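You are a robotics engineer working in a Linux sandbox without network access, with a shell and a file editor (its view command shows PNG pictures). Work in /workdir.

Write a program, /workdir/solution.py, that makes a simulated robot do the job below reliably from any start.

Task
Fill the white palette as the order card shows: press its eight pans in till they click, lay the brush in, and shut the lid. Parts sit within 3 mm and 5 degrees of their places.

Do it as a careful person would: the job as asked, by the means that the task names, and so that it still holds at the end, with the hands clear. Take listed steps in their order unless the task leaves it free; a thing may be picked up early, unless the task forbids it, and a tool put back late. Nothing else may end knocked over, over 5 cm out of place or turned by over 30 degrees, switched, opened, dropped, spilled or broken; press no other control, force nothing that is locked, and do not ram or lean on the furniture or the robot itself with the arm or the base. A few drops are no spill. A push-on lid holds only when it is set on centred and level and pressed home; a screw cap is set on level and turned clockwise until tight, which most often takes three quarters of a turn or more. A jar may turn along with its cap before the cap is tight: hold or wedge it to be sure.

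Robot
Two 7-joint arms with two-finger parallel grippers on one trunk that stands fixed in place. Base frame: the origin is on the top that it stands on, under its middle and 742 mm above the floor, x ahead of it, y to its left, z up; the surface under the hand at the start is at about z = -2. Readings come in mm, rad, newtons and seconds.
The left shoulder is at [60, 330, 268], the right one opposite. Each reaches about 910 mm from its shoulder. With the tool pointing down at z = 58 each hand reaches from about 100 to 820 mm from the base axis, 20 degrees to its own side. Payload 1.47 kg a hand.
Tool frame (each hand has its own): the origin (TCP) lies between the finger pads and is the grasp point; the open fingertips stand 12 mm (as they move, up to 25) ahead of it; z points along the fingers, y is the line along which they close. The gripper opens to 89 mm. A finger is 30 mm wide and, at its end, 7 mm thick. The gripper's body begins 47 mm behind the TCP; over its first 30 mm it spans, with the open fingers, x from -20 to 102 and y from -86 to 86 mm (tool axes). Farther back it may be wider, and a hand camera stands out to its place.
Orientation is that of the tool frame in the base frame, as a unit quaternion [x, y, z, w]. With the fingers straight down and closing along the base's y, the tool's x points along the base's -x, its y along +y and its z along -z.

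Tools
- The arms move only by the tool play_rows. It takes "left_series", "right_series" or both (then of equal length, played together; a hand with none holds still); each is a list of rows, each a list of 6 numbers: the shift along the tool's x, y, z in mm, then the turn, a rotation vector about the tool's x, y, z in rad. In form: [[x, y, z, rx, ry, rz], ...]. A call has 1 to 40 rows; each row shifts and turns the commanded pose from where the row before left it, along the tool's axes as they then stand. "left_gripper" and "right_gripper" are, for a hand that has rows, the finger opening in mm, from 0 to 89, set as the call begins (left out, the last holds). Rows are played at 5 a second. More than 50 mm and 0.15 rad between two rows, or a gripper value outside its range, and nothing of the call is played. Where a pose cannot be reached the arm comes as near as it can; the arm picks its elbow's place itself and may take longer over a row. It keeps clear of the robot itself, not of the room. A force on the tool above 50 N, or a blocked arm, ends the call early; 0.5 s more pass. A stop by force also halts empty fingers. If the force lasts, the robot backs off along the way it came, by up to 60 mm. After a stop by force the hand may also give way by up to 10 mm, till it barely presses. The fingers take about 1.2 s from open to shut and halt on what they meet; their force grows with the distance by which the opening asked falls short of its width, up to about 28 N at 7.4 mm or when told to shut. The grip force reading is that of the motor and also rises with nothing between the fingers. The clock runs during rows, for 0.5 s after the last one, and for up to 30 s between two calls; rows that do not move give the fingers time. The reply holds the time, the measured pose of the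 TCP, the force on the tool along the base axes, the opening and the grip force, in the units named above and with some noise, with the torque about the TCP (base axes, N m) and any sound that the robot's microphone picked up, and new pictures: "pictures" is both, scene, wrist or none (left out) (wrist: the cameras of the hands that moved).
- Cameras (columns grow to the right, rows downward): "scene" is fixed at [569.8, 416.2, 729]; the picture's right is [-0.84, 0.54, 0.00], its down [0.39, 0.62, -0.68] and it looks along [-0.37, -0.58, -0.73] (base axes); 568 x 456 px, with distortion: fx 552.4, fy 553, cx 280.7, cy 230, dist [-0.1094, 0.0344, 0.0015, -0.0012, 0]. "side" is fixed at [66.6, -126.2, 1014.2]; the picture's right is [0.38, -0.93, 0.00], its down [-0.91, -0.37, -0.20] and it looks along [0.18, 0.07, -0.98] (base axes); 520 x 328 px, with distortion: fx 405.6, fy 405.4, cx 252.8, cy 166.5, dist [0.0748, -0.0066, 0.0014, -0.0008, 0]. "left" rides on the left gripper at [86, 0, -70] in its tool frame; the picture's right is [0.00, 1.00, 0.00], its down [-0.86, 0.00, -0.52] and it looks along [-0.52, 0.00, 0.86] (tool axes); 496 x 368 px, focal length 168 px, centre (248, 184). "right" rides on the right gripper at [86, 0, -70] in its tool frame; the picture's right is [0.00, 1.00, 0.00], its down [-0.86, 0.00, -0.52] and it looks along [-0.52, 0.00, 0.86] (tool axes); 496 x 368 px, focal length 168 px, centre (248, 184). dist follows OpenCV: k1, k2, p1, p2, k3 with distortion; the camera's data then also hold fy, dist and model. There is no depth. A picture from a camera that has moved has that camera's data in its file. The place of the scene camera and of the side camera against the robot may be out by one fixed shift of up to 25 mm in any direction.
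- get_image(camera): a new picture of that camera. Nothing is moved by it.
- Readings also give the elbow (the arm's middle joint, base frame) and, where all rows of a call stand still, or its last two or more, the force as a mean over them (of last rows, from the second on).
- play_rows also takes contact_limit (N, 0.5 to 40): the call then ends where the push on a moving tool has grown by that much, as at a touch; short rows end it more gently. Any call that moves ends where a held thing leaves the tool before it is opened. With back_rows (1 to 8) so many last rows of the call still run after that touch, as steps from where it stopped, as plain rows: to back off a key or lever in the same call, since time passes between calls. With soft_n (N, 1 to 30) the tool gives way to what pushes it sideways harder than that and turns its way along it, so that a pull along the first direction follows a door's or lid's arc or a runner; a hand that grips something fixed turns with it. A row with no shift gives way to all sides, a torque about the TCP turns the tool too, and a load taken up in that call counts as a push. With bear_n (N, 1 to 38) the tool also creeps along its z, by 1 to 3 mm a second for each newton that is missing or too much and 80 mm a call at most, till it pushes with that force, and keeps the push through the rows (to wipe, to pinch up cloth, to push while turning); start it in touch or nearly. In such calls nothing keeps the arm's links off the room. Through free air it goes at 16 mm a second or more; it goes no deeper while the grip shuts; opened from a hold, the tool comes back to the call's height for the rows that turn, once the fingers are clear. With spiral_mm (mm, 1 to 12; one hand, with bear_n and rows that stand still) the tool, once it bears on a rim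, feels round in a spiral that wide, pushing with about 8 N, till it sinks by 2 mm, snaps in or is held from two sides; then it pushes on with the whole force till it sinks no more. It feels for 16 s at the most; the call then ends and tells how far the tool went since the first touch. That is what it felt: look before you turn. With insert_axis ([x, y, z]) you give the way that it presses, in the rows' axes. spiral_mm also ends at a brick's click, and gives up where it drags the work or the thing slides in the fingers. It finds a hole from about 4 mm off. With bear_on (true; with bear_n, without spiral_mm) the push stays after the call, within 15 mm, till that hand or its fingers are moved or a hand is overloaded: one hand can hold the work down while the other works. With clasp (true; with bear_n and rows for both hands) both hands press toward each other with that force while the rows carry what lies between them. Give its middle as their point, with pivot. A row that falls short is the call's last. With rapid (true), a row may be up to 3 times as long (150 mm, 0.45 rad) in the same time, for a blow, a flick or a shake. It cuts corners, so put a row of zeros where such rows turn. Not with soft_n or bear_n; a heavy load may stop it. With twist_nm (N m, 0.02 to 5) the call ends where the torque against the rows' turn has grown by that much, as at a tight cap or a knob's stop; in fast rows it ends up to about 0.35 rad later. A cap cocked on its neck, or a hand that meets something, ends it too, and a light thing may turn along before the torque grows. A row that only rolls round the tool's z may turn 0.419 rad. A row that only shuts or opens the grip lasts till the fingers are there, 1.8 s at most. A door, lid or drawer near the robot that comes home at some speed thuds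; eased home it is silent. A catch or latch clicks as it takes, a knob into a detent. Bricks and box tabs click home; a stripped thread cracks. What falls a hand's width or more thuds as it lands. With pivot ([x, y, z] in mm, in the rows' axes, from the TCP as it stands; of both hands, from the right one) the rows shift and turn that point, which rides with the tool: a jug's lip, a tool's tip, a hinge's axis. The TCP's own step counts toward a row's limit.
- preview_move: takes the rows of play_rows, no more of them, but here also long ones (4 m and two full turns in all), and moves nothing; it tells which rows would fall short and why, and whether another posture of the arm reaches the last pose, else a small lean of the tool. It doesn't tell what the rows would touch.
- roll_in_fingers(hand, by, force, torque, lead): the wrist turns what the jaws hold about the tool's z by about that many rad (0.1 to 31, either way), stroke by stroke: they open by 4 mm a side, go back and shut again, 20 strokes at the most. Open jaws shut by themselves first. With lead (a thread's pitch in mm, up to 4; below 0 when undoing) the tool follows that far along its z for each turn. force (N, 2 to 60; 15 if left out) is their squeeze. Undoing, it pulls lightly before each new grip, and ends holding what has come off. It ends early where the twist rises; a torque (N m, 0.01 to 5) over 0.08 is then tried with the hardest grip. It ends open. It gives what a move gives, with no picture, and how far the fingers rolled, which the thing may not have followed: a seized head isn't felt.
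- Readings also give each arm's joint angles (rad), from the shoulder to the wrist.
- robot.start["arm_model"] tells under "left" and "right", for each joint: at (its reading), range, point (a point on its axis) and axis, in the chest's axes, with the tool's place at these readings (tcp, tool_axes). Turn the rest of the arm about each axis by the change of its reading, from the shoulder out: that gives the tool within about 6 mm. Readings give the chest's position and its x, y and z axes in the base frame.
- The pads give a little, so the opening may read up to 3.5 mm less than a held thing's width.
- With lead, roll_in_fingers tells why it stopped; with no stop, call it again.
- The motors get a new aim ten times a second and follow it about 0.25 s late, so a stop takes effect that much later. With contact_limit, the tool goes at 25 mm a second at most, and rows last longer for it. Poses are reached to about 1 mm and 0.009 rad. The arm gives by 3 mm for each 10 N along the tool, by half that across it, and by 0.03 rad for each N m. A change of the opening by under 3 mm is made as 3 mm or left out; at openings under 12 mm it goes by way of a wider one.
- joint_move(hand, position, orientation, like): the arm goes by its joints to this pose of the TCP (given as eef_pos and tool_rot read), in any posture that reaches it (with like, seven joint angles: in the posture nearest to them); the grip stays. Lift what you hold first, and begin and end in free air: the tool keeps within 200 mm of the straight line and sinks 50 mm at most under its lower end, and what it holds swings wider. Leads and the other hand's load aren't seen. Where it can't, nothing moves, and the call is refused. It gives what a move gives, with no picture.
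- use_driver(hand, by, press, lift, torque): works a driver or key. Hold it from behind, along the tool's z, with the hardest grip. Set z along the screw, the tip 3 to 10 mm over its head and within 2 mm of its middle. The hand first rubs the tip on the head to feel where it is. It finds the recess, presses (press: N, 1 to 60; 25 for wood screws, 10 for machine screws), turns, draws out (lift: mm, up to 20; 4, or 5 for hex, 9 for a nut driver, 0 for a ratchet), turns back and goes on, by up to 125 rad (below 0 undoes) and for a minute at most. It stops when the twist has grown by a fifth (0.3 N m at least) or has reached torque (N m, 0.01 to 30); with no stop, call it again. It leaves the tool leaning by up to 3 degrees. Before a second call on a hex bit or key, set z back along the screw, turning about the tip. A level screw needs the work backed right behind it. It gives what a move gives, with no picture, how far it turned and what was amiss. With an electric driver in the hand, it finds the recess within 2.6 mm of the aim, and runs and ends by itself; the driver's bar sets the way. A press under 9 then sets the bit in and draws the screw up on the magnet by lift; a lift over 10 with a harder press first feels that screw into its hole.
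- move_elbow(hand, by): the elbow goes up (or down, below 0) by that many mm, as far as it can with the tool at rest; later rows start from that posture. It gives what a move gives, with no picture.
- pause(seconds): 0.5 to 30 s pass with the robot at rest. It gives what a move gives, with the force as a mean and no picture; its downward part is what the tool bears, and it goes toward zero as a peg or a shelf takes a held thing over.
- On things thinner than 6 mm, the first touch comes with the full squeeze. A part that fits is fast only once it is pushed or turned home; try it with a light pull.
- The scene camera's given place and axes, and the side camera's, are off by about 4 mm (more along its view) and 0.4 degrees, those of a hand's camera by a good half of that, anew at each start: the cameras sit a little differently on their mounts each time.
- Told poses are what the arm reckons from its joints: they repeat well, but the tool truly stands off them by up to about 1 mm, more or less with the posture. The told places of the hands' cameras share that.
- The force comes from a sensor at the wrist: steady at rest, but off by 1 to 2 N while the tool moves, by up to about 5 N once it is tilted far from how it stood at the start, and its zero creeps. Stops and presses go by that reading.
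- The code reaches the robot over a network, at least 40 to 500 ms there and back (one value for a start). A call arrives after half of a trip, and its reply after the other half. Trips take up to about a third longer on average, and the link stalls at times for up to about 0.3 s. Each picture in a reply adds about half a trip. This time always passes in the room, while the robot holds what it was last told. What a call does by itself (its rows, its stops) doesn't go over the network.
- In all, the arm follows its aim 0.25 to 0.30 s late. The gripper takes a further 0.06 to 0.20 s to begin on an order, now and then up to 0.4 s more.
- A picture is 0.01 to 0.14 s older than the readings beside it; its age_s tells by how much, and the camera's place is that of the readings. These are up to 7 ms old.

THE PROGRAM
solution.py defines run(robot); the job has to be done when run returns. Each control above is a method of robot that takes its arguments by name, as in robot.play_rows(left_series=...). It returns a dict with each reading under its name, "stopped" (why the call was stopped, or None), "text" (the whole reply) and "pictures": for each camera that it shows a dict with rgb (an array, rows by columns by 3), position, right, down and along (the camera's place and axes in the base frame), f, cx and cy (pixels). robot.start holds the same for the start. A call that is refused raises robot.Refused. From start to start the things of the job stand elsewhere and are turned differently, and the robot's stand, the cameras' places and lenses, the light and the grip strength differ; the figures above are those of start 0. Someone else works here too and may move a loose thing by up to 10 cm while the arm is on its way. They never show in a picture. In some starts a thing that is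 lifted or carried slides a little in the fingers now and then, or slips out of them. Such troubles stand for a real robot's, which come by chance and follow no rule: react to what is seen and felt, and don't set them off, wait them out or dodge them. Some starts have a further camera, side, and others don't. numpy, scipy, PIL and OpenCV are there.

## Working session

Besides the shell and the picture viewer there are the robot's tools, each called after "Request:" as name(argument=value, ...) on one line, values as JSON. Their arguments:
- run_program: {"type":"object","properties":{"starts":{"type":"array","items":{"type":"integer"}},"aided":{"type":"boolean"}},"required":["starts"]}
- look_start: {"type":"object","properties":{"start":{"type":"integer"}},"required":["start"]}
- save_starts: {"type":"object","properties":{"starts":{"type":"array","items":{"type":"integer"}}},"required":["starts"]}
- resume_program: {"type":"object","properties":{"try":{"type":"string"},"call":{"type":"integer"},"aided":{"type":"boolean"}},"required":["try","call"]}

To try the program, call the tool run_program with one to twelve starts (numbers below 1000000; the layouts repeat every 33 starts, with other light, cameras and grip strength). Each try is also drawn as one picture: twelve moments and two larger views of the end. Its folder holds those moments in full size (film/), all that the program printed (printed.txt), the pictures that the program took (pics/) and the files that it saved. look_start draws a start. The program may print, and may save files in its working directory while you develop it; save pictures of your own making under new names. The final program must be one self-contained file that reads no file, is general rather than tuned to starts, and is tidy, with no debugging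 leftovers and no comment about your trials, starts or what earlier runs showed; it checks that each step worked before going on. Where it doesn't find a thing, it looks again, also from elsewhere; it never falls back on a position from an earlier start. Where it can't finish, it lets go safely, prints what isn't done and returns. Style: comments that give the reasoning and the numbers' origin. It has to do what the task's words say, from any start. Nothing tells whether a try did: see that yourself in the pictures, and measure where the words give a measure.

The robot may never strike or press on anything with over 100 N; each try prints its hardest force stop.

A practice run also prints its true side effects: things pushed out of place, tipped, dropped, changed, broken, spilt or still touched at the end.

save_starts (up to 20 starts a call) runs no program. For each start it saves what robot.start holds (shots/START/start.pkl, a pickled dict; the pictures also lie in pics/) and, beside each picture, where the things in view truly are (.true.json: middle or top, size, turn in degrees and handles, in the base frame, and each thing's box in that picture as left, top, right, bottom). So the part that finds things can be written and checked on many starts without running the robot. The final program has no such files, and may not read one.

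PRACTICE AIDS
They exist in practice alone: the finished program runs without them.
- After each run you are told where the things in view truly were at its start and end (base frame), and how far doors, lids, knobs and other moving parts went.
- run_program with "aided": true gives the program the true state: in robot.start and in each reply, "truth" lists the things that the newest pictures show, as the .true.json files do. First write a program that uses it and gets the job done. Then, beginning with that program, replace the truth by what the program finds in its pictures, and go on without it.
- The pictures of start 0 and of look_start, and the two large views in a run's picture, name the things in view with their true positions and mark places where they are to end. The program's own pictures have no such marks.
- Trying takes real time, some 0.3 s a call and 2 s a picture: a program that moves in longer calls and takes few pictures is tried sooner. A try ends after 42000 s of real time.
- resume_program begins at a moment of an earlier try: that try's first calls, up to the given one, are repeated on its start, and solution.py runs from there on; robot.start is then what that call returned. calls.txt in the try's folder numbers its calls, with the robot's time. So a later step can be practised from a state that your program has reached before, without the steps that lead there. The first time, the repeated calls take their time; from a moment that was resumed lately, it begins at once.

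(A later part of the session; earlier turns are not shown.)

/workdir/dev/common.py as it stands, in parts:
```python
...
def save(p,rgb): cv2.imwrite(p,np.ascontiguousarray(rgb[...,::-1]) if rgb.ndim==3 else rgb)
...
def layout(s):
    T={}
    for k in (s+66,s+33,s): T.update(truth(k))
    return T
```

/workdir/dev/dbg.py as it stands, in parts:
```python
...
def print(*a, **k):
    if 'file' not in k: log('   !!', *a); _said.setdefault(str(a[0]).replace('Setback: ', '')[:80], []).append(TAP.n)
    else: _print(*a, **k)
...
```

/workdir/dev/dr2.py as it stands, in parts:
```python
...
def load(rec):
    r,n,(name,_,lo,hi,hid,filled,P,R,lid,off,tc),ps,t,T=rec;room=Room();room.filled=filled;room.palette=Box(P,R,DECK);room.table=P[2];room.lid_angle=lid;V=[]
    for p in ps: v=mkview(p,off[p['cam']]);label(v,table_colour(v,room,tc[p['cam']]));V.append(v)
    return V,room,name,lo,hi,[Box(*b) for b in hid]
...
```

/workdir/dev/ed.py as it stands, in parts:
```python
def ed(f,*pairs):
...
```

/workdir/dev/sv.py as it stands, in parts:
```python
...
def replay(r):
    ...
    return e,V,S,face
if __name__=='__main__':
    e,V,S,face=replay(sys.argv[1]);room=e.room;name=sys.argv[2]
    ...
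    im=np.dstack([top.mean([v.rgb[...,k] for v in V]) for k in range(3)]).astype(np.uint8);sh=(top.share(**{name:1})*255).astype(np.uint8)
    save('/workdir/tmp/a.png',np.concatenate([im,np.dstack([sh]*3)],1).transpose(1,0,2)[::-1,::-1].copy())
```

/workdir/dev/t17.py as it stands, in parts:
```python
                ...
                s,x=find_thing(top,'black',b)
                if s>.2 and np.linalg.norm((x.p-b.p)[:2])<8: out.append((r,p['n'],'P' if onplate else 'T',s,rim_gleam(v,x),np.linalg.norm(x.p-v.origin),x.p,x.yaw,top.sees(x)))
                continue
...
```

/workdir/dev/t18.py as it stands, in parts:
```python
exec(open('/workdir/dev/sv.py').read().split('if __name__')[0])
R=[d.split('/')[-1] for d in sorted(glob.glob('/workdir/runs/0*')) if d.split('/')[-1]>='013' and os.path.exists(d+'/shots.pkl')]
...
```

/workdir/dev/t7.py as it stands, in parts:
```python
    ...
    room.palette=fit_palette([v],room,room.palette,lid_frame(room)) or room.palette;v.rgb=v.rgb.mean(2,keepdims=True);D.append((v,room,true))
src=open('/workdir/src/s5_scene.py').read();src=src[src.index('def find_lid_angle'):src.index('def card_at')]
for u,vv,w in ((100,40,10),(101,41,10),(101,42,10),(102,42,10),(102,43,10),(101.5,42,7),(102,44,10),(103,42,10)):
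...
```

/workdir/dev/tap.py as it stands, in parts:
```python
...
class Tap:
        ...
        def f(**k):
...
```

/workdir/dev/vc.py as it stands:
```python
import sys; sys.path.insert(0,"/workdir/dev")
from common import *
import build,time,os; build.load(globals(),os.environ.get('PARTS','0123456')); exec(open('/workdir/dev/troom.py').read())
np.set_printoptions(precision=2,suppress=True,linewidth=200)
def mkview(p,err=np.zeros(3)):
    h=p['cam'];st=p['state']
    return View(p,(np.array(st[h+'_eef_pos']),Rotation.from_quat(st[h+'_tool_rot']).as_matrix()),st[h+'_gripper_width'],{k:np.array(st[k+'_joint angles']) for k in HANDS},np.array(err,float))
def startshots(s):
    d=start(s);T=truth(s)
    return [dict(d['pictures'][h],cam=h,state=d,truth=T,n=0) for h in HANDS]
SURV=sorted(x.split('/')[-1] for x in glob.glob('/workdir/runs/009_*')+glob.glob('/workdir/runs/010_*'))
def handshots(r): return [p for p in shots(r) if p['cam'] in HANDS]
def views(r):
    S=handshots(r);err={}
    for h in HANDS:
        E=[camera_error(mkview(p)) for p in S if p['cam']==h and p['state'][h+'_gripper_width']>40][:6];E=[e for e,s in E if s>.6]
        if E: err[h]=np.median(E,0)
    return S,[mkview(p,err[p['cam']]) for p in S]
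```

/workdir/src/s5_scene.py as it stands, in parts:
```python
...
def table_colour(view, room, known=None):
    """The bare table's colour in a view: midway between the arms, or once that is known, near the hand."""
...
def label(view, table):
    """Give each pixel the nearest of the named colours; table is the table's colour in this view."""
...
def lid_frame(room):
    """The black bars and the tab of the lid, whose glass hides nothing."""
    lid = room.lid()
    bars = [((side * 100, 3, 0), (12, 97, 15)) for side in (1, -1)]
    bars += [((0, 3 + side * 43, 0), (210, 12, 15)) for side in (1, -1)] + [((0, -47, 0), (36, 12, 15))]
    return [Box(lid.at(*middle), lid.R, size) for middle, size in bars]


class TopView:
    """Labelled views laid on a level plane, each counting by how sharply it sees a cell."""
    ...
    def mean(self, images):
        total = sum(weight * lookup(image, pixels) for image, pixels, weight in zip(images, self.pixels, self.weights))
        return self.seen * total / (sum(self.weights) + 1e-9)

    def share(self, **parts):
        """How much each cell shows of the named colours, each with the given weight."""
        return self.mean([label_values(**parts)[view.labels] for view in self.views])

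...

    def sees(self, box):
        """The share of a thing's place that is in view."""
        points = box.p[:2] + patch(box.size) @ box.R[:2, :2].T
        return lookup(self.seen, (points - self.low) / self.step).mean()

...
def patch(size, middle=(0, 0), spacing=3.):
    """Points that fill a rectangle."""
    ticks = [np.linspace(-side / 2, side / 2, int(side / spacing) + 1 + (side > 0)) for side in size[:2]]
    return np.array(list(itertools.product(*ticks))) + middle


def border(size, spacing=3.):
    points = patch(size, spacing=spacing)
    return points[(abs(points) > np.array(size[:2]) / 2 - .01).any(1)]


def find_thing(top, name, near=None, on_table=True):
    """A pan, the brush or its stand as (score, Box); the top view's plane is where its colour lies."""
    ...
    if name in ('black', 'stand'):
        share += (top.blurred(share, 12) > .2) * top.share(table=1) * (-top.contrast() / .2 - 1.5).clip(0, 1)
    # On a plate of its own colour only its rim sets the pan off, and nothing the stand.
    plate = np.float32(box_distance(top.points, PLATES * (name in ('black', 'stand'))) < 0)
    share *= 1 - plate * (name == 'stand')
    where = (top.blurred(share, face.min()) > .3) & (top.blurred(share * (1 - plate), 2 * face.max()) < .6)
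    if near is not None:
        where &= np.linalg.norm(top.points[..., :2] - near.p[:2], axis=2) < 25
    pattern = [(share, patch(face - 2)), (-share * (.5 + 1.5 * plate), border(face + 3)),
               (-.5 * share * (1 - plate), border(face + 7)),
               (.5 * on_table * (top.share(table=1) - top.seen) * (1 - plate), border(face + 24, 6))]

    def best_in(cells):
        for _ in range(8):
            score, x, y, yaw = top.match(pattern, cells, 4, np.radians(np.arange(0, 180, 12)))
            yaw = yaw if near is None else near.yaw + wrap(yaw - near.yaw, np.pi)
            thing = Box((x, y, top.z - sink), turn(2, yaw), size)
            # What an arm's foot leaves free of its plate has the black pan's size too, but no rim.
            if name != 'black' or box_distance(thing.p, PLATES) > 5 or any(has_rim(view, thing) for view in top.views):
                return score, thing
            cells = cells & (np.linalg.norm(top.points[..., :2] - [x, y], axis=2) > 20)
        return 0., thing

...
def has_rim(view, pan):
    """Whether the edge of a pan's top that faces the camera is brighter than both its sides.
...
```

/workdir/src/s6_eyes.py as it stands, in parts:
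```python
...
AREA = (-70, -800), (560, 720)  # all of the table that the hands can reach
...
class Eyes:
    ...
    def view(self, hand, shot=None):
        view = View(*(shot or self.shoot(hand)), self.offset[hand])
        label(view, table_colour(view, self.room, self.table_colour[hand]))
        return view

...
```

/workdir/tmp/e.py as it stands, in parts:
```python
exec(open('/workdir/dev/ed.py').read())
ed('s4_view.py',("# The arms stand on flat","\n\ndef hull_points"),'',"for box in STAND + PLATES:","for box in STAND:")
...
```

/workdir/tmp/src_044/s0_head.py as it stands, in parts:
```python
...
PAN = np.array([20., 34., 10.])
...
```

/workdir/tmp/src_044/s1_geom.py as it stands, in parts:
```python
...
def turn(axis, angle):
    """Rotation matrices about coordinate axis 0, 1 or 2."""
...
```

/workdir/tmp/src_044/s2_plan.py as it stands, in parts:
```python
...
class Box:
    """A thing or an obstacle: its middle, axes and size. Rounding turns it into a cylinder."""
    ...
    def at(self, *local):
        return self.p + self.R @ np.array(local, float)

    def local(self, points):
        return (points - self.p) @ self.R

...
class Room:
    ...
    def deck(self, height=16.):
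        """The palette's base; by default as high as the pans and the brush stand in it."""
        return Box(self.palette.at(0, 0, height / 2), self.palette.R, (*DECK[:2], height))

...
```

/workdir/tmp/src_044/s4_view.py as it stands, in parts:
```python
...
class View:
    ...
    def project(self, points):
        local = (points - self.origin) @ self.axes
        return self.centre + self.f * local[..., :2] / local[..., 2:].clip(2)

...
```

Request:
run_program(starts=[251,244,252,253,254,255])

```text
start 251: the program ran to its end; ended at 5205 s after 2306 calls; force stops 0; side effects: none; picture: runs/046_start251/film.png
truly, at the start (base frame, mm): refill palette middle [205.0, 140.0, 1.0], turned 95.0 degrees; double brush middle [256.0, -227.0, 1.0], turned -143.0 degrees; white eyeshadow pan middle [60.0, 67.0, 0.0], turned -95.0 degrees; pink eyeshadow pan middle [177.0, 455.0, 0.0], turned 140.0 degrees; gold eyeshadow pan middle [214.0, 367.0, 0.0], turned -39.0 degrees; orange eyeshadow pan middle [387.0, 260.0, 0.0], turned 146.0 degrees; teal eyeshadow pan middle [329.0, 525.0, 0.0], turned -55.0 degrees; brown eyeshadow pan middle [346.0, 32.0, 0.0], turned 111.0 degrees; purple eyeshadow pan middle [101.0, 122.0, 0.0], turned -174.0 degrees; black eyeshadow pan middle [-21.0, 391.0, 0.0], turned -27.0 degrees; order card middle [574.0, 165.0, 128.0], turned -87.0 degrees; carton of brushes middle [548.0, -192.0, 40.0], turned -72.0 degrees; green eyeshadow pan middle [268.0, -4.0, 0.0], turned -81.0 degrees; brush stand middle [257.0, -116.0, 2.0], turned 7.0 degrees; refill palette lid middle [125.0, 132.0, 38.0], turned to 125.8 degrees (shut 0.0, open 135.0); carton of empty palettes middle [449.0, 713.0, 50.0], turned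 -87.0 degrees
truly, at the end (base frame, mm): refill palette middle [206.0, 140.0, 1.0], turned 95.0 degrees; double brush middle [256.0, -227.0, 1.0], turned -143.0 degrees; white eyeshadow pan middle [236.0, 58.0, 4.0], turned -85.0 degrees; pink eyeshadow pan middle [234.0, 82.0, 4.0], turned 95.0 degrees; gold eyeshadow pan middle [232.0, 106.0, 4.0], turned -85.0 degrees; orange eyeshadow pan middle [229.0, 130.0, 4.0], turned 95.0 degrees; teal eyeshadow pan middle [227.0, 154.0, 4.0], turned -85.0 degrees; brown eyeshadow pan middle [225.0, 178.0, 4.0], turned -85.0 degrees; purple eyeshadow pan middle [223.0, 202.0, 4.0], turned 95.0 degrees; black eyeshadow pan middle [-21.0, 391.0, 0.0], turned -27.0 degrees; carton of empty palettes middle [449.0, 713.0, 50.0], turned -87.0 degrees
truly, parts that move: refill palette lid turns from 0 (shut) to 135 (open) degrees: 125.8 at the start, 99.9 to 128.3 on the way, 100.5 at the end
the black one isn't to be found [313, 868, 1098, 1453, '..7']; neither hand can reach the black one [559, 567, 593, 710, '..6']; the fingers missed the black one [1702]; Not done: the black pan, the brush, the lid [2306];
time 5204.7 cpu 934

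start 244: the program ran to its end; ended at 687 s after 415 calls; force stops 0; side effects: none; picture: runs/046_start244/film.png
truly, at the start (base frame, mm): refill palette middle [397.0, 230.0, 3.0], turned 78.0 degrees; double brush middle [307.0, 67.0, 3.0], turned -27.0 degrees; white eyeshadow pan middle [317.0, -210.0, 2.0], turned -173.0 degrees; pink eyeshadow pan middle [347.0, 433.0, 2.0], turned 79.0 degrees; gold eyeshadow pan middle [391.0, 527.0, 2.0], turned -149.0 degrees; orange eyeshadow pan middle [153.0, -108.0, 2.0], turned 128.0 degrees; teal eyeshadow pan middle [212.0, 511.0, 2.0], turned -37.0 degrees; brown eyeshadow pan middle [254.0, 208.0, 2.0], turned 68.0 degrees; purple eyeshadow pan middle [149.0, 220.0, 2.0], turned 88.0 degrees; black eyeshadow pan middle [286.0, 307.0, 2.0], turned -78.0 degrees; order card middle [606.0, 100.0, 129.0], turned -92.0 degrees; blue eyeshadow pan middle [291.0, 359.0, 2.0], turned -101.0 degrees; carton of empty palettes middle [673.0, 585.0, 52.0], turned -104.0 degrees; green eyeshadow pan middle [289.0, -47.0, 2.0], turned -98.0 degrees; refill palette lid middle [318.0, 247.0, 40.0], turned to 125.8 degrees (shut 0.0, open 135.0); brush stand middle [245.0, -151.0, 4.0], turned -10.0 degrees
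truly, at the end (base frame, mm): refill palette middle [398.0, 230.0, 3.0], turned 78.0 degrees; double brush middle [376.0, 234.0, 7.0], turned -102.0 degrees; white eyeshadow pan middle [402.0, 143.0, 6.0], turned 78.0 degrees; pink eyeshadow pan middle [407.0, 166.0, 6.0], turned 78.0 degrees; gold eyeshadow pan middle [412.0, 190.0, 6.0], turned -102.0 degrees; orange eyeshadow pan middle [417.0, 213.0, 6.0], turned -102.0 degrees; teal eyeshadow pan middle [422.0, 237.0, 6.0], turned -102.0 degrees; brown eyeshadow pan middle [427.0, 260.0, 6.0], turned 77.0 degrees; purple eyeshadow pan middle [432.0, 284.0, 6.0], turned 78.0 degrees; black eyeshadow pan middle [437.0, 307.0, 6.0], turned -102.0 degrees
truly, parts that move: refill palette lid turns from 0 (shut) to 135 (open) degrees: 125.8 at the start, -0 to 130.4 on the way, -0 at the end
the palette isn't where it was [318]; The palette is filled and shut. [415];
time 686.9 cpu 47

start 252: the program ran to its end; ended at 640 s after 396 calls; force stops 0; side effects: none; picture: runs/046_start252/film.png
truly, at the start (base frame, mm): refill palette middle [205.0, 126.0, -2.0], turned 18.0 degrees; double brush middle [243.0, -277.0, -1.0], turned 95.0 degrees; white eyeshadow pan middle [123.0, -108.0, -3.0], turned 89.0 degrees; pink eyeshadow pan middle [223.0, 332.0, -3.0], turned 3.0 degrees; gold eyeshadow pan middle [44.0, 148.0, -3.0], turned -27.0 degrees; orange eyeshadow pan middle [205.0, 269.0, -3.0], turned -175.0 degrees; teal eyeshadow pan middle [205.0, 514.0, -3.0], turned -49.0 degrees; brown eyeshadow pan middle [342.0, -208.0, -3.0], turned -10.0 degrees; purple eyeshadow pan middle [173.0, -59.0, -3.0], turned 8.0 degrees; black eyeshadow pan middle [283.0, 280.0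, -3.0], turned 81.0 degrees; order card middle [543.0, 141.0, 124.0], turned -87.0 degrees; carton of empty palettes middle [438.0, 638.0, 47.0], turned -85.0 degrees; green eyeshadow pan middle [286.0, -85.0, -3.0], turned -79.0 degrees; blue eyeshadow pan middle [153.0, 299.0, -3.0], turned -82.0 degrees; refill palette lid middle [180.0, 203.0, 34.0], turned to 125.8 degrees (shut 0.0, open 135.0); carton of brushes middle [572.0, -262.0, 37.0], turned -70.0 degrees
truly, at the end (base frame, mm): refill palette middle [205.0, 126.0, -2.0], turned 18.0 degrees; double brush middle [199.0, 147.0, 2.0], turned 18.0 degrees; white eyeshadow pan middle [132.0, 79.0, 1.0], turned -162.0 degrees; pink eyeshadow pan middle [155.0, 86.0, 1.0], turned 18.0 degrees; gold eyeshadow pan middle [178.0, 94.0, 1.0], turned -162.0 degrees; orange eyeshadow pan middle [201.0, 101.0, 1.0], turned -162.0 degrees; teal eyeshadow pan middle [224.0, 108.0, 1.0], turned -162.0 degrees; brown eyeshadow pan middle [246.0, 116.0, 1.0], turned -162.0 degrees; purple eyeshadow pan middle [269.0, 123.0, 1.0], turned 18.0 degrees; black eyeshadow pan middle [292.0, 131.0, 1.0], turned 18.0 degrees; blotter cup middle [65.0, 1105.0, 37.0], turned -61.0 degrees; carton of blotters middle [372.0, 992.0, 42.0], turned -90.0 degrees
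truly, parts that move: refill palette lid turns from 0 (shut) to 135 (open) degrees: 125.8 at the start, -0 to 129.9 on the way, -0 at the end
the pink pan has slid in the fingers [252]; The palette is filled and shut. [396];
time 640.1 cpu 40

start 253: the program ran to its end; ended at 829 s after 480 calls; force stops 0; side effects: none; picture: runs/046_start253/film.png
truly, at the start (base frame, mm): refill palette middle [314.0, 142.0, -4.0], turned 97.0 degrees; double brush middle [400.0, -119.0, -4.0], turned 169.0 degrees; white eyeshadow pan middle [67.0, -123.0, -5.0], turned -55.0 degrees; pink eyeshadow pan middle [169.0, 404.0, -5.0], turned 90.0 degrees; gold eyeshadow pan middle [326.0, 491.0, -5.0], turned 118.0 degrees; orange eyeshadow pan middle [192.0, 13.0, -5.0], turned -26.0 degrees; teal eyeshadow pan middle [194.0, 230.0, -5.0], turned -67.0 degrees; brown eyeshadow pan middle [148.0, 298.0, -5.0], turned 157.0 degrees; purple eyeshadow pan middle [124.0, 44.0, -5.0], turned -19.0 degrees; black eyeshadow pan middle [219.0, 174.0, -5.0], turned -146.0 degrees; carton of empty palettes middle [530.0, 646.0, 45.0], turned -94.0 degrees; order card middle [538.0, 186.0, 123.0], turned -90.0 degrees; refill palette lid middle [234.0, 132.0, 33.0], turned to 125.8 degrees (shut 0.0, open 135.0); green eyeshadow pan middle [260.0, -43.0, -5.0], turned -88.0 degrees; blue eyeshadow pan middle [193.0, 358.0, -5.0], turned -91.0 degrees; brush stand middle [235.0, -153.0, -2.0], turned 0.0 degrees
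truly, at the end (base frame, mm): refill palette middle [314.0, 143.0, -4.0], turned 97.0 degrees; double brush middle [293.0, 139.0, 0.0], turned -83.0 degrees; white eyeshadow pan middle [347.0, 62.0, -1.0], turned 97.0 degrees; pink eyeshadow pan middle [344.0, 86.0, -1.0], turned 97.0 degrees; gold eyeshadow pan middle [341.0, 110.0, -1.0], turned 97.0 degrees; orange eyeshadow pan middle [338.0, 133.0, -1.0], turned -83.0 degrees; teal eyeshadow pan middle [335.0, 157.0, -1.0], turned -83.0 degrees; brown eyeshadow pan middle [332.0, 181.0, -1.0], turned -83.0 degrees; purple eyeshadow pan middle [329.0, 205.0, -1.0], turned 97.0 degrees; black eyeshadow pan middle [326.0, 229.0, -1.0], turned -83.0 degrees; blotter cup middle [238.0, 1167.0, 35.0], turned -70.0 degrees
truly, parts that move: refill palette lid turns from 0 (shut) to 135 (open) degrees: 125.8 at the start, -0 to 132 on the way, -0 at the end
The palette is filled and shut. [480];
time 828.6 cpu 55

start 254: the program ran to its end; ended at 613 s after 392 calls; force stops 0; side effects: none; picture: runs/046_start254/film.png
truly, at the start (base frame, mm): refill palette middle [375.0, 83.0, 2.0], turned -81.0 degrees; double brush middle [282.0, -63.0, 6.0], turned 88.0 degrees; white eyeshadow pan middle [138.0, -65.0, 1.0], turned 18.0 degrees; pink eyeshadow pan middle [75.0, 106.0, 1.0], turned 84.0 degrees; gold eyeshadow pan middle [171.0, 173.0, 1.0], turned -100.0 degrees; orange eyeshadow pan middle [183.0, -5.0, 1.0], turned 72.0 degrees; teal eyeshadow pan middle [224.0, 328.0, 1.0], turned 82.0 degrees; brown eyeshadow pan middle [229.0, 134.0, 1.0], turned 43.0 degrees; purple eyeshadow pan middle [140.0, -192.0, 1.0], turned -174.0 degrees; black eyeshadow pan middle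 [217.0, 67.0, 1.0], turned 149.0 degrees; order card middle [607.0, -24.0, 129.0], turned -92.0 degrees; refill palette lid middle [455.0, 96.0, 39.0], turned to 125.8 degrees (shut 0.0, open 135.0); carton of empty palettes middle [563.0, 548.0, 51.0], turned -96.0 degrees; green eyeshadow pan middle [288.0, -125.0, 1.0], turned -93.0 degrees; brush stand middle [245.0, -241.0, 3.0], turned -2.0 degrees; carton of brushes middle [521.0, -361.0, 41.0], turned -81.0 degrees
truly, at the end (base frame, mm): refill palette middle [375.0, 84.0, 2.0], turned -81.0 degrees; double brush middle [397.0, 88.0, 6.0], turned -81.0 degrees; white eyeshadow pan middle [340.0, 164.0, 5.0], turned -81.0 degrees; pink eyeshadow pan middle [343.0, 140.0, 5.0], turned 99.0 degrees; gold eyeshadow pan middle [347.0, 116.0, 5.0], turned 99.0 degrees; orange eyeshadow pan middle [351.0, 93.0, 5.0], turned 99.0 degrees; teal eyeshadow pan middle [355.0, 69.0, 5.0], turned -81.0 degrees; brown eyeshadow pan middle [358.0, 45.0, 5.0], turned 99.0 degrees; purple eyeshadow pan middle [362.0, 22.0, 5.0], turned -81.0 degrees; black eyeshadow pan middle [366.0, -2.0, 5.0], turned -81.0 degrees
truly, parts that move: refill palette lid turns from 0 (shut) to 135 (open) degrees: 125.8 at the start, -0 to 132.5 on the way, -0 at the end
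the teal pan has slid in the fingers [141]; The palette is filled and shut. [392];
time 612.6 cpu 28

start 255: the program ran to its end; ended at 678 s after 365 calls; force stops 0; side effects: none; picture: runs/046_start255/film.png
truly, at the start (base frame, mm): refill palette middle [196.0, 72.0, 4.0], turned -5.0 degrees; double brush middle [366.0, -197.0, 4.0], turned 94.0 degrees; white eyeshadow pan middle [206.0, -167.0, 3.0], turned 14.0 degrees; pink eyeshadow pan middle [179.0, 356.0, 3.0], turned 170.0 degrees; gold eyeshadow pan middle [276.0, 324.0, 3.0], turned -72.0 degrees; orange eyeshadow pan middle [207.0, -61.0, 3.0], turned 73.0 degrees; teal eyeshadow pan middle [214.0, 571.0, 3.0], turned -79.0 degrees; brown eyeshadow pan middle [335.0, 188.0, 3.0], turned 115.0 degrees; purple eyeshadow pan middle [214.0, -265.0, 3.0], turned 153.0 degrees; black eyeshadow pan middle [206.0, 457.0, 3.0], turned 144.0 degrees; order card middle [527.0, 143.0, 130.0], turned -92.0 degrees; carton of empty palettes middle [441.0, 641.0, 53.0], turned -85.0 degrees; green eyeshadow pan middle [287.0, -82.0, 3.0], turned -79.0 degrees; refill palette lid middle [202.0, 152.0, 40.0], turned to 125.8 degrees (shut 0.0, open 135.0); carton of blotters middle [374.0, 995.0, 48.0], turned -90.0 degrees; carton of brushes middle [574.0, -260.0, 43.0], turned -70.0 degrees
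truly, at the end (base frame, mm): refill palette middle [196.0, 71.0, 4.0], turned -5.0 degrees; double brush middle [199.0, 94.0, 7.0], turned -5.0 degrees; white eyeshadow pan middle [110.0, 56.0, 7.0], turned -5.0 degrees; pink eyeshadow pan middle [134.0, 54.0, 7.0], turned -5.0 degrees; gold eyeshadow pan middle [158.0, 52.0, 7.0], turned 176.0 degrees; orange eyeshadow pan middle [182.0, 50.0, 7.0], turned -5.0 degrees; teal eyeshadow pan middle [206.0, 48.0, 7.0], turned 175.0 degrees; brown eyeshadow pan middle [230.0, 46.0, 7.0], turned -5.0 degrees; purple eyeshadow pan middle [254.0, 44.0, 7.0], turned -5.0 degrees; black eyeshadow pan middle [278.0, 42.0, 7.0], turned 175.0 degrees; blotter cup middle [68.0, 1108.0, 43.0], turned -61.0 degrees; carton of blotters middle [374.0, 995.0, 48.0], turned -90.0 degrees
truly, parts that move: refill palette lid turns from 0 (shut) to 135 (open) degrees: 125.8 at the start, -0 to 130.5 on the way, -0 at the end
The palette is filled and shut. [365];
time 678.1 cpu 42
```

```bash
cd /workdir && awk '/^[0-9]/{n=$1} /black|!!/{print n, $0}' runs/046_start251/log.txt | sed -E 's/ .*(black:[0-9]:\[[^]]*\]).*/ \1/; s/ +/ /g' | cut -c1-100 | head -24; grep -E "look_at get_image" -B1 runs/046_start251/log.txt | grep -v -E "^--" | awk '/swing/{s=$0} /get_image/{match(s,/[lr] \[[^]]*\]/); printf "%s %s; ", $1, substr(s,RSTART,RLENGTH)}' | cut -c1-900
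```

```text
23 black:2:[-20. 392.]
23 # plan black c3.08 l q0 t-0.45 s-10 ASIDE open48 lid 126 1.3s
197 # plan black c3.08 l q0 t-0.45 s-10 ASIDE open48 lid 100 1.1s
243 # plan black c3.08 l q0 t-0.45 s-10 ASIDE open48 lid 100 1.0s
243 # plan black c3.08 l q0 t-0.45 s-10 ASIDE open48 lid 100 1.0s
247 black:0:[-20. 392.]
249 black:2:[-21. 392.]
249 # plan black c2.86 l q0 t-0.45 s-10 ASIDE open48 lid 100 0.8s
251 black:0:[-21. 392.]
307 black:1:[ -14. -606.]
309 black:0:[ -14. -606.]
313 !! Setback: the black one isn't to be found
319 # dropped black 3 views score 0.00 [10. 20. 34.] [-146. -554. 12.] pal [-658. 414. 17.] 5.5s
325 # dropped black 3 views score 0.12 [20. 34. 10.] [ -78. -745. -0.] pal [-854. 364. 5.] 5.3s
331 # dropped black 3 views score 0.04 [10. 20. 34.] [ 59. -403. 12.] pal [-527. 196. 17.] 5.5s
337 # dropped black 3 views score 0.03 [20. 34. 10.] [ -7. -303. -0.] pal [-421. 252. 5.] 5.5s
343 # dropped black 3 views score 0.01 [10. 34. 20.] [ 154. -518. 5.] pal [-650. 111. 10.] 5.0s
349 # dropped black 3 views score 0.00 [20. 34. 10.] [ 0. 0. -0.] pal [-120. 218. 5.] 5.2s
359 # dropped black 3 views score 0.02 [10. 34. 20.] [ 345. -367. 5.] pal [-517. -92. 10.] 2.9s
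377 # dropped black 3 views score 0.13 [20. 34. 10.] [-137. -294. -0.] pal [-400. 381. 5.] 4.1s
388 # dropped black 3 views score 0.14 [20. 34. 10.] [ 251. -465. -0.] pal [-606. 10. 5.] 2.6s
394 black:0:[ 251. -465.]
394 # dropped black 3 views score 0.01 [10. 20. 34.] [ 274. -513. 12.] pal [-656. -8. 17.] 0.4s
400 # dropped black 3 views score 0.02 [10. 34. 20.] [205. 48. 14.] pal [-91. 9. 19.] 2.6s
29 l [265.7, 104.6, 107.2]; 249 l [-70.4, 433.2, 146.4]; 253 l [-75.1, 480.6, 111.6]; 255 l [-112.4, 435.3, 130.6]; 257 l [-113.2, 476.1, 115.6]; 259 l [164.1, 548.5, 111.4]; 264 r [211.1, 251.6, 115.0]; 267 r [34.5, 118.3, 104.1]; 269 r [101.3, 180.2, 108.1]; 272 r [127.7, -7.0, 114.0]; 275 r [240.0, 116.9, 106.6]; 280 l [294.3, 547.5, 117.2]; 283 l [214.9, 721.9, 106.9]; 286 l [329.9, 342.7, 106.0]; 288 l [417.4, 55.4, 112.7]; 290 l [155.5, -25.3, 108.0]; 292 l [25.3, -124.9, 106.8]; 295 l [380.4, -65.4, 106.5]; 297 l [175.8, -221.6, 113.6]; 302 r [352.7, -331.2, 104.2]; 305 r [-105.5, -470.8, 114.6]; 307 r [169.1, -551.4, 105.6]; 309 r [22.1, -622.3, 100.8]; 311 r [284.0, -546.5, 106.8]; 313 r [235.2, -590.2, 107.4]; 315 r [86.0, -645.9, 105.1]; 317 r [67.2, -530.9, 112.7]; 319 r [-22.8, -631.4, 101.1]; 321 r [40.7, -563.7, 101.3]; 323 r [-52.5, -568.0, 103.3]; 325 r [-106.2, -509.5, 
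```

```bash
cd /workdir && cat > dev/t19.py <<'E'
exec(open('/workdir/dev/sv.py').read().split('if __name__')[0])
r=sys.argv[1];e,V,S,face=replay(r);room=e.room;t=layout(int(r.split('start')[1])%33)['black eyeshadow pan']
b=Box(t['centre'],turn(2,np.radians(t['yaw'])),PAN);ims=[]
for p in handshots(r):
    if str(p['n']) not in sys.argv[2:]: continue
    v=mkview(p,e.offset[p['cam']]);tc=table_colour(v,room,e.table_colour[p['cam']]);label(v,tc)
    m=(v.p+v.origin)[:2]/2;lo,hi=np.clip([m-190,m+190],*AREA)
    top=TopView([v],room.table+9,lo,hi,1.2,[room.deck(12),*lid_frame(room),*room.fixed])
    s,x=find_thing(top,'black',b);print(p['n'],tc,round(s,2),x.p,'sees',top.sees(b),has_rim(v,b))
    c=v.project(b.p).astype(int);im=p['rgb'].copy();lab=im.copy();lab[v.labels==7]=(0,0,255);lab[v.free<.5]//=3
    crop=lambda a:cv2.resize(cv2.getRectSubPix(a,(120,90),(int(c[0]),int(c[1]))),None,fx=2.5,fy=2.5,interpolation=cv2.INTER_NEAREST)
    ims.append(np.concatenate([crop(im),crop(lab)]))
save('/workdir/tmp/a.png',np.concatenate(ims,1))
E
python dev/t19.py 046_start251 247 249 253 255 257
```

```text
247 [163.2  139.58  99.61] 0.31 [-11.96 394.81   2.05] sees 1.0 True
249 [217.56 186.64 138.61] 0.54 [-21.27 392.25   2.05] sees 1.0 True
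253 [206.04 176.33 130.55] 0.16 [-21.43 389.51   2.05] sees 1.0 True
255 [170.86 146.07 107.87] 0.19 [-20.39 390.38   2.05] sees 1.0 True
257 [186.13 158.94 117.33] 0.21 [-21.38 390.18   2.05] sees 1.0 True
```

View /workdir/tmp/a.png

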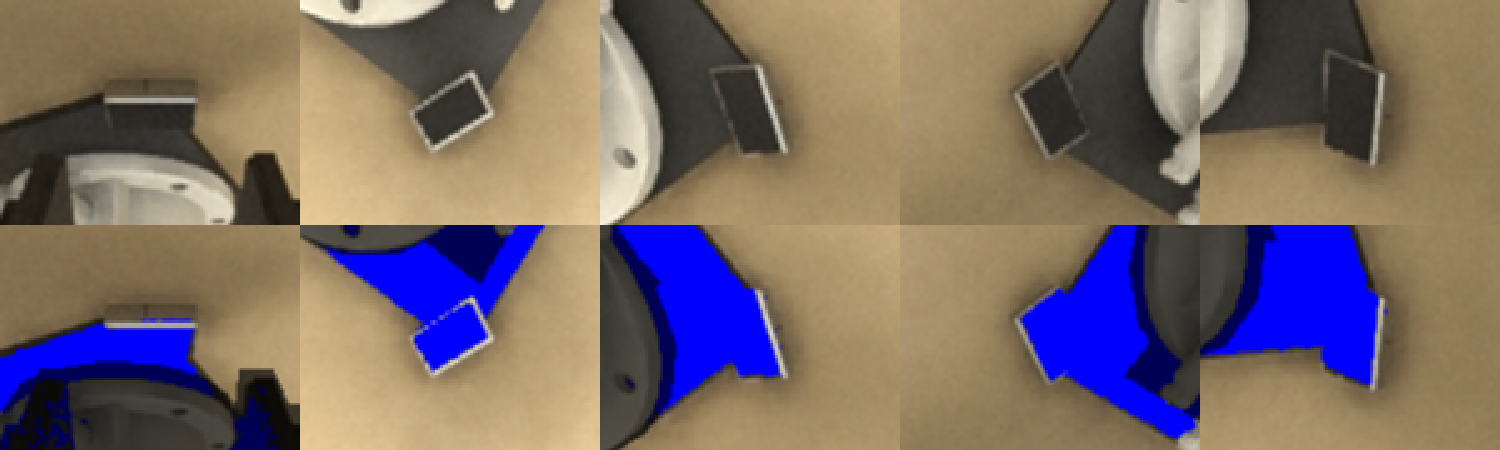

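```bash
cd /workdir && python - <<'E'
exec(open('/workdir/dev/ed.py').read())
ed('s5_scene.py', """    def sees(self, box):""", '''    def ridges(self):
        """How clearly each cell lies on a thin bright line. Grain stands out by up to 0.05, a dim rim by 0.15."""
        gleams = [cv2.morphologyEx(3 * view.tones[..., 2], cv2.MORPH_TOPHAT, np.ones((5, 5))) for view in self.views]
        return self.mean([(10 * gleam - .5).clip(0, 1) for gleam in gleams])

    def sees(self, box):''', ("""    pattern = [(share, patch(face - 2)), (-share * (.5 + 1.5""", """
    def best_in"""), """    around = -.5 * share * (1 - plate)
    pattern = [(share, patch(face - 2)), (around, border(face + 3)), (around, border(face + 7)),
               (.5 * on_table * (top.share(table=1) - top.seen) * (1 - plate), border(face + 24, 6))]
    if name == 'black':
        pattern.append((.8 * plate * (top.ridges() - top.seen), border(face + 1)))
""")
E
python dev/t19.py 046_start251 247 249 251 253 255 257
sed -i 's/rim_gleam(v,x)/float(has_rim(v,x))/g' dev/t17.py; sed -i "s/for p in handshots(r):/for p in handshots(r)[:260]:/" dev/t17.py
(for i in 0 1; do OMP_NUM_THREADS=1 OPENBLAS_NUM_THREADS=1 python dev/t17.py $i & done; wait) 2>&1 | tail -5
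python - <<'E'
import pickle,numpy as np
o=pickle.load(open('/workdir/tmp/g0.pkl','rb'))+pickle.load(open('/workdir/tmp/g1.pkl','rb'))
print('P',*['%s/%d:%.2f(%.0f,%.0f,%.0f)d%d'%(x[0][9:],x[1],x[3],x[6][0]+21,x[6][1]-391,np.degrees(x[7])+27,x[5]) for x in o if x[2]=='P'])
print('M',*['%s/%d:%.2f'%(x[0][9:],x[1],x[3]) for x in o if x[2]=='M'])
E
```

```text
247 [163.2  139.58  99.61] 0.6 [-12.23 394.53   2.05] sees 1.0 True
249 [217.56 186.64 138.61] 0.78 [-20.52 391.11   2.05] sees 1.0 True
251 [184.29 157.95 113.02] 0.57 [-12.49 395.21   2.05] sees 1.0 True
253 [206.04 176.33 130.55] 0.84 [-21.7  390.46   2.05] sees 1.0 True
255 [170.86 146.07 107.87] 0.78 [-20.6  390.98   2.05] sees 1.0 True
257 [186.13 158.94 117.33] 0.82 [-21.76 390.64   2.05] sees 1.0 True
P 20/22:0.29(-1,3,2)d439 20/299:0.84(3,1,1)d215 218/22:0.25(2,3,3)d442 251/23:0.33(2,3,2)d436 251/249:0.78(1,-0,2)d213 251/253:0.84(-0,-0,-1)d202 251/255:0.77(0,-0,0)d213 251/257:0.83(-1,-0,-0)d206 251/476:0.58(1,-0,1)d227 251/478:0.57(2,1,-1)d248 251/480:0.78(0,1,-0)d228 251/482:0.82(-1,-1,0)d190 251/484:0.82(-1,-0,0)d199 251/486:0.75(0,-0,0)d191 251/494:0.77(-1,-1,-1)d210 251/500:0.70(1,-0,1)d199 251/502:0.76(1,-0,-0)d199 251/504:0.48(1,1,5)d301 251/506:0.73(0,1,-1)d205 251/513:0.80(-1,-1,0)d197 251/517:0.79(1,0,-1)d200 251/519:0.73(1,-0,1)d217 251/523:0.72(1,0,-2)d196 251/654:0.61(1,0,1)d214 251/656:0.76(0,-1,0)d215 251/660:0.87(-1,-1,-0)d210 251/662:0.80(1,-1,2)d206 251/679:0.82(-0,1,0)d192 251/752:0.54(-0,-2,3)d266 251/754:0.68(1,-0,-1)d209 251/837:0.81(0,-0,0)d190
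M 32/552:0.49 192/11:0.38 212/212:0.41 216/9:0.53 218/300:0.55 220/20:0.35 251/536:0.56
```

```bash
cd /workdir && python - <<'E'
s=open('dev/t19.py').read()
s=s[:s.index("    c=v.project")]+"""    top=TopView([v],room.table+9,b.p[:2]-45,b.p[:2]+45,.3,[])
    im=np.dstack([top.mean([v.rgb[...,k]]) for k in range(3)]).astype(np.uint8);rg=np.dstack([top.ridges()*255,0*top.seen,top.share(black=1)*150]).astype(np.uint8)
    for a in (im,rg):
      for bx,col in((b,(0,255,0)),(x,(255,255,0))):
        P=np.array([bx.at(i*10,j*17,0)[:2] for i,j in((1,1),(1,-1),(-1,-1),(-1,1))]);cv2.polylines(a,[((P-top.low)/.3).astype(np.int32)],True,col,1)
    ims.append(np.concatenate([im,rg]));print('cam',b.local(v.origin))
save('/workdir/tmp/a.png',np.concatenate(ims,1))
"""
open('dev/t19.py','w').write(s)
E
python dev/t19.py 046_start251 247 253 23; grep -A9 "plan black c3.46.*1.0s" runs/040_start218/log.txt | grep inspect
```

```text
23 [166.44 141.62 100.9 ] 0.0 [0.   0.   2.05] sees 0.0 True
cam [100.29 288.88 313.47]
247 [163.2  139.58  99.61] 0.6 [-12.23 394.53   2.05] sees 1.0 True
cam [-133.      1.42   85.08]
253 [206.04 176.33 130.55] 0.84 [-21.7  390.46   2.05] sees 1.0 True
cam [-94.59 -27.45 175.37]
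247 fill/set_pan/fetch/lies_as_planned/inspect get_image l
```

View /workdir/tmp/a.png

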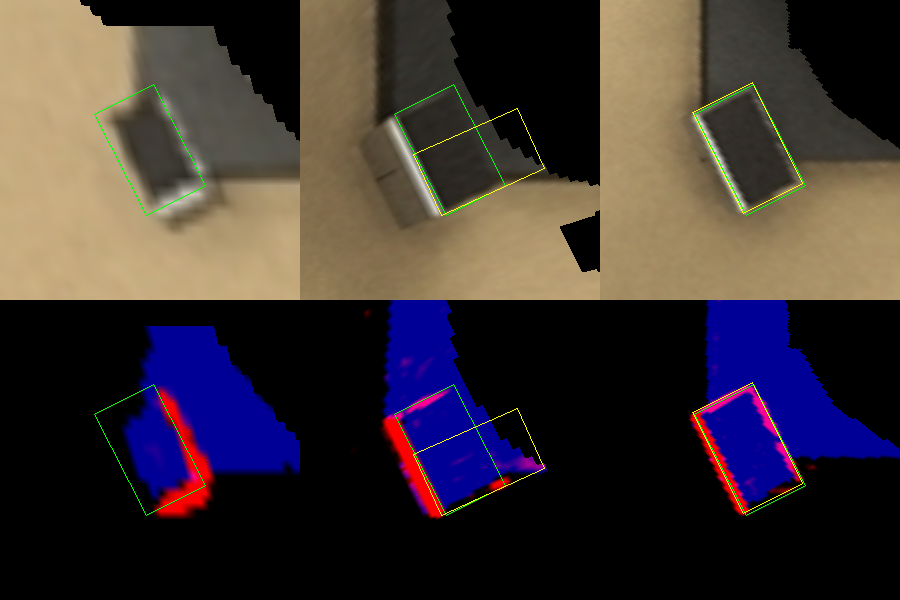

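```bash
cd /workdir && sed -i 's/(top.ridges() - top.seen)/(top.ridges() - 1)/' src/s5_scene.py && python dev/t19.py 046_start251 247 249 251 253 255 257 | grep -v cam; python dev/t19.py 040_start218 247 | grep -v cam; for r in $(ls -d runs/0*_start20 runs/0*_start53 runs/0*_start185 2>/dev/null); do [ -f $r/shots.pkl ] && n=$(awk '/plan black/{f=1} /plan [a-z]+ /{if($3!="black")f=0} f&&/inspect get_image/{printf "%s ",$1;c++; if(c>0)exit}' $r/log.txt) && [ -n "$n" ] && echo -n "$r " && python dev/t19.py ${r#runs/} $n 2>&1 | grep -v cam | tail -1; done; dev/mk.sh
```

```text
247 [163.2  139.58  99.61] 0.68 [-21.76 391.32   2.05] sees 1.0 True
249 [217.56 186.64 138.61] 0.78 [-20.52 391.11   2.05] sees 1.0 True
251 [184.29 157.95 113.02] 0.67 [-22.07 391.64   2.05] sees 1.0 True
253 [206.04 176.33 130.55] 0.84 [-21.7  390.46   2.05] sees 1.0 True
255 [170.86 146.07 107.87] 0.78 [-20.6  390.98   2.05] sees 1.0 True
257 [186.13 158.94 117.33] 0.82 [-21.76 390.64   2.05] sees 1.0 True
247 [183.16 161.16 129.53] 0.66 [-20.78 390.51   3.19] sees 0.9893893 True
runs/033_start20 297 [179.24 149.08 112.63] 0.63 [-18.93 389.97   3.59] sees 0.9906288 True
2313 solution.py
```

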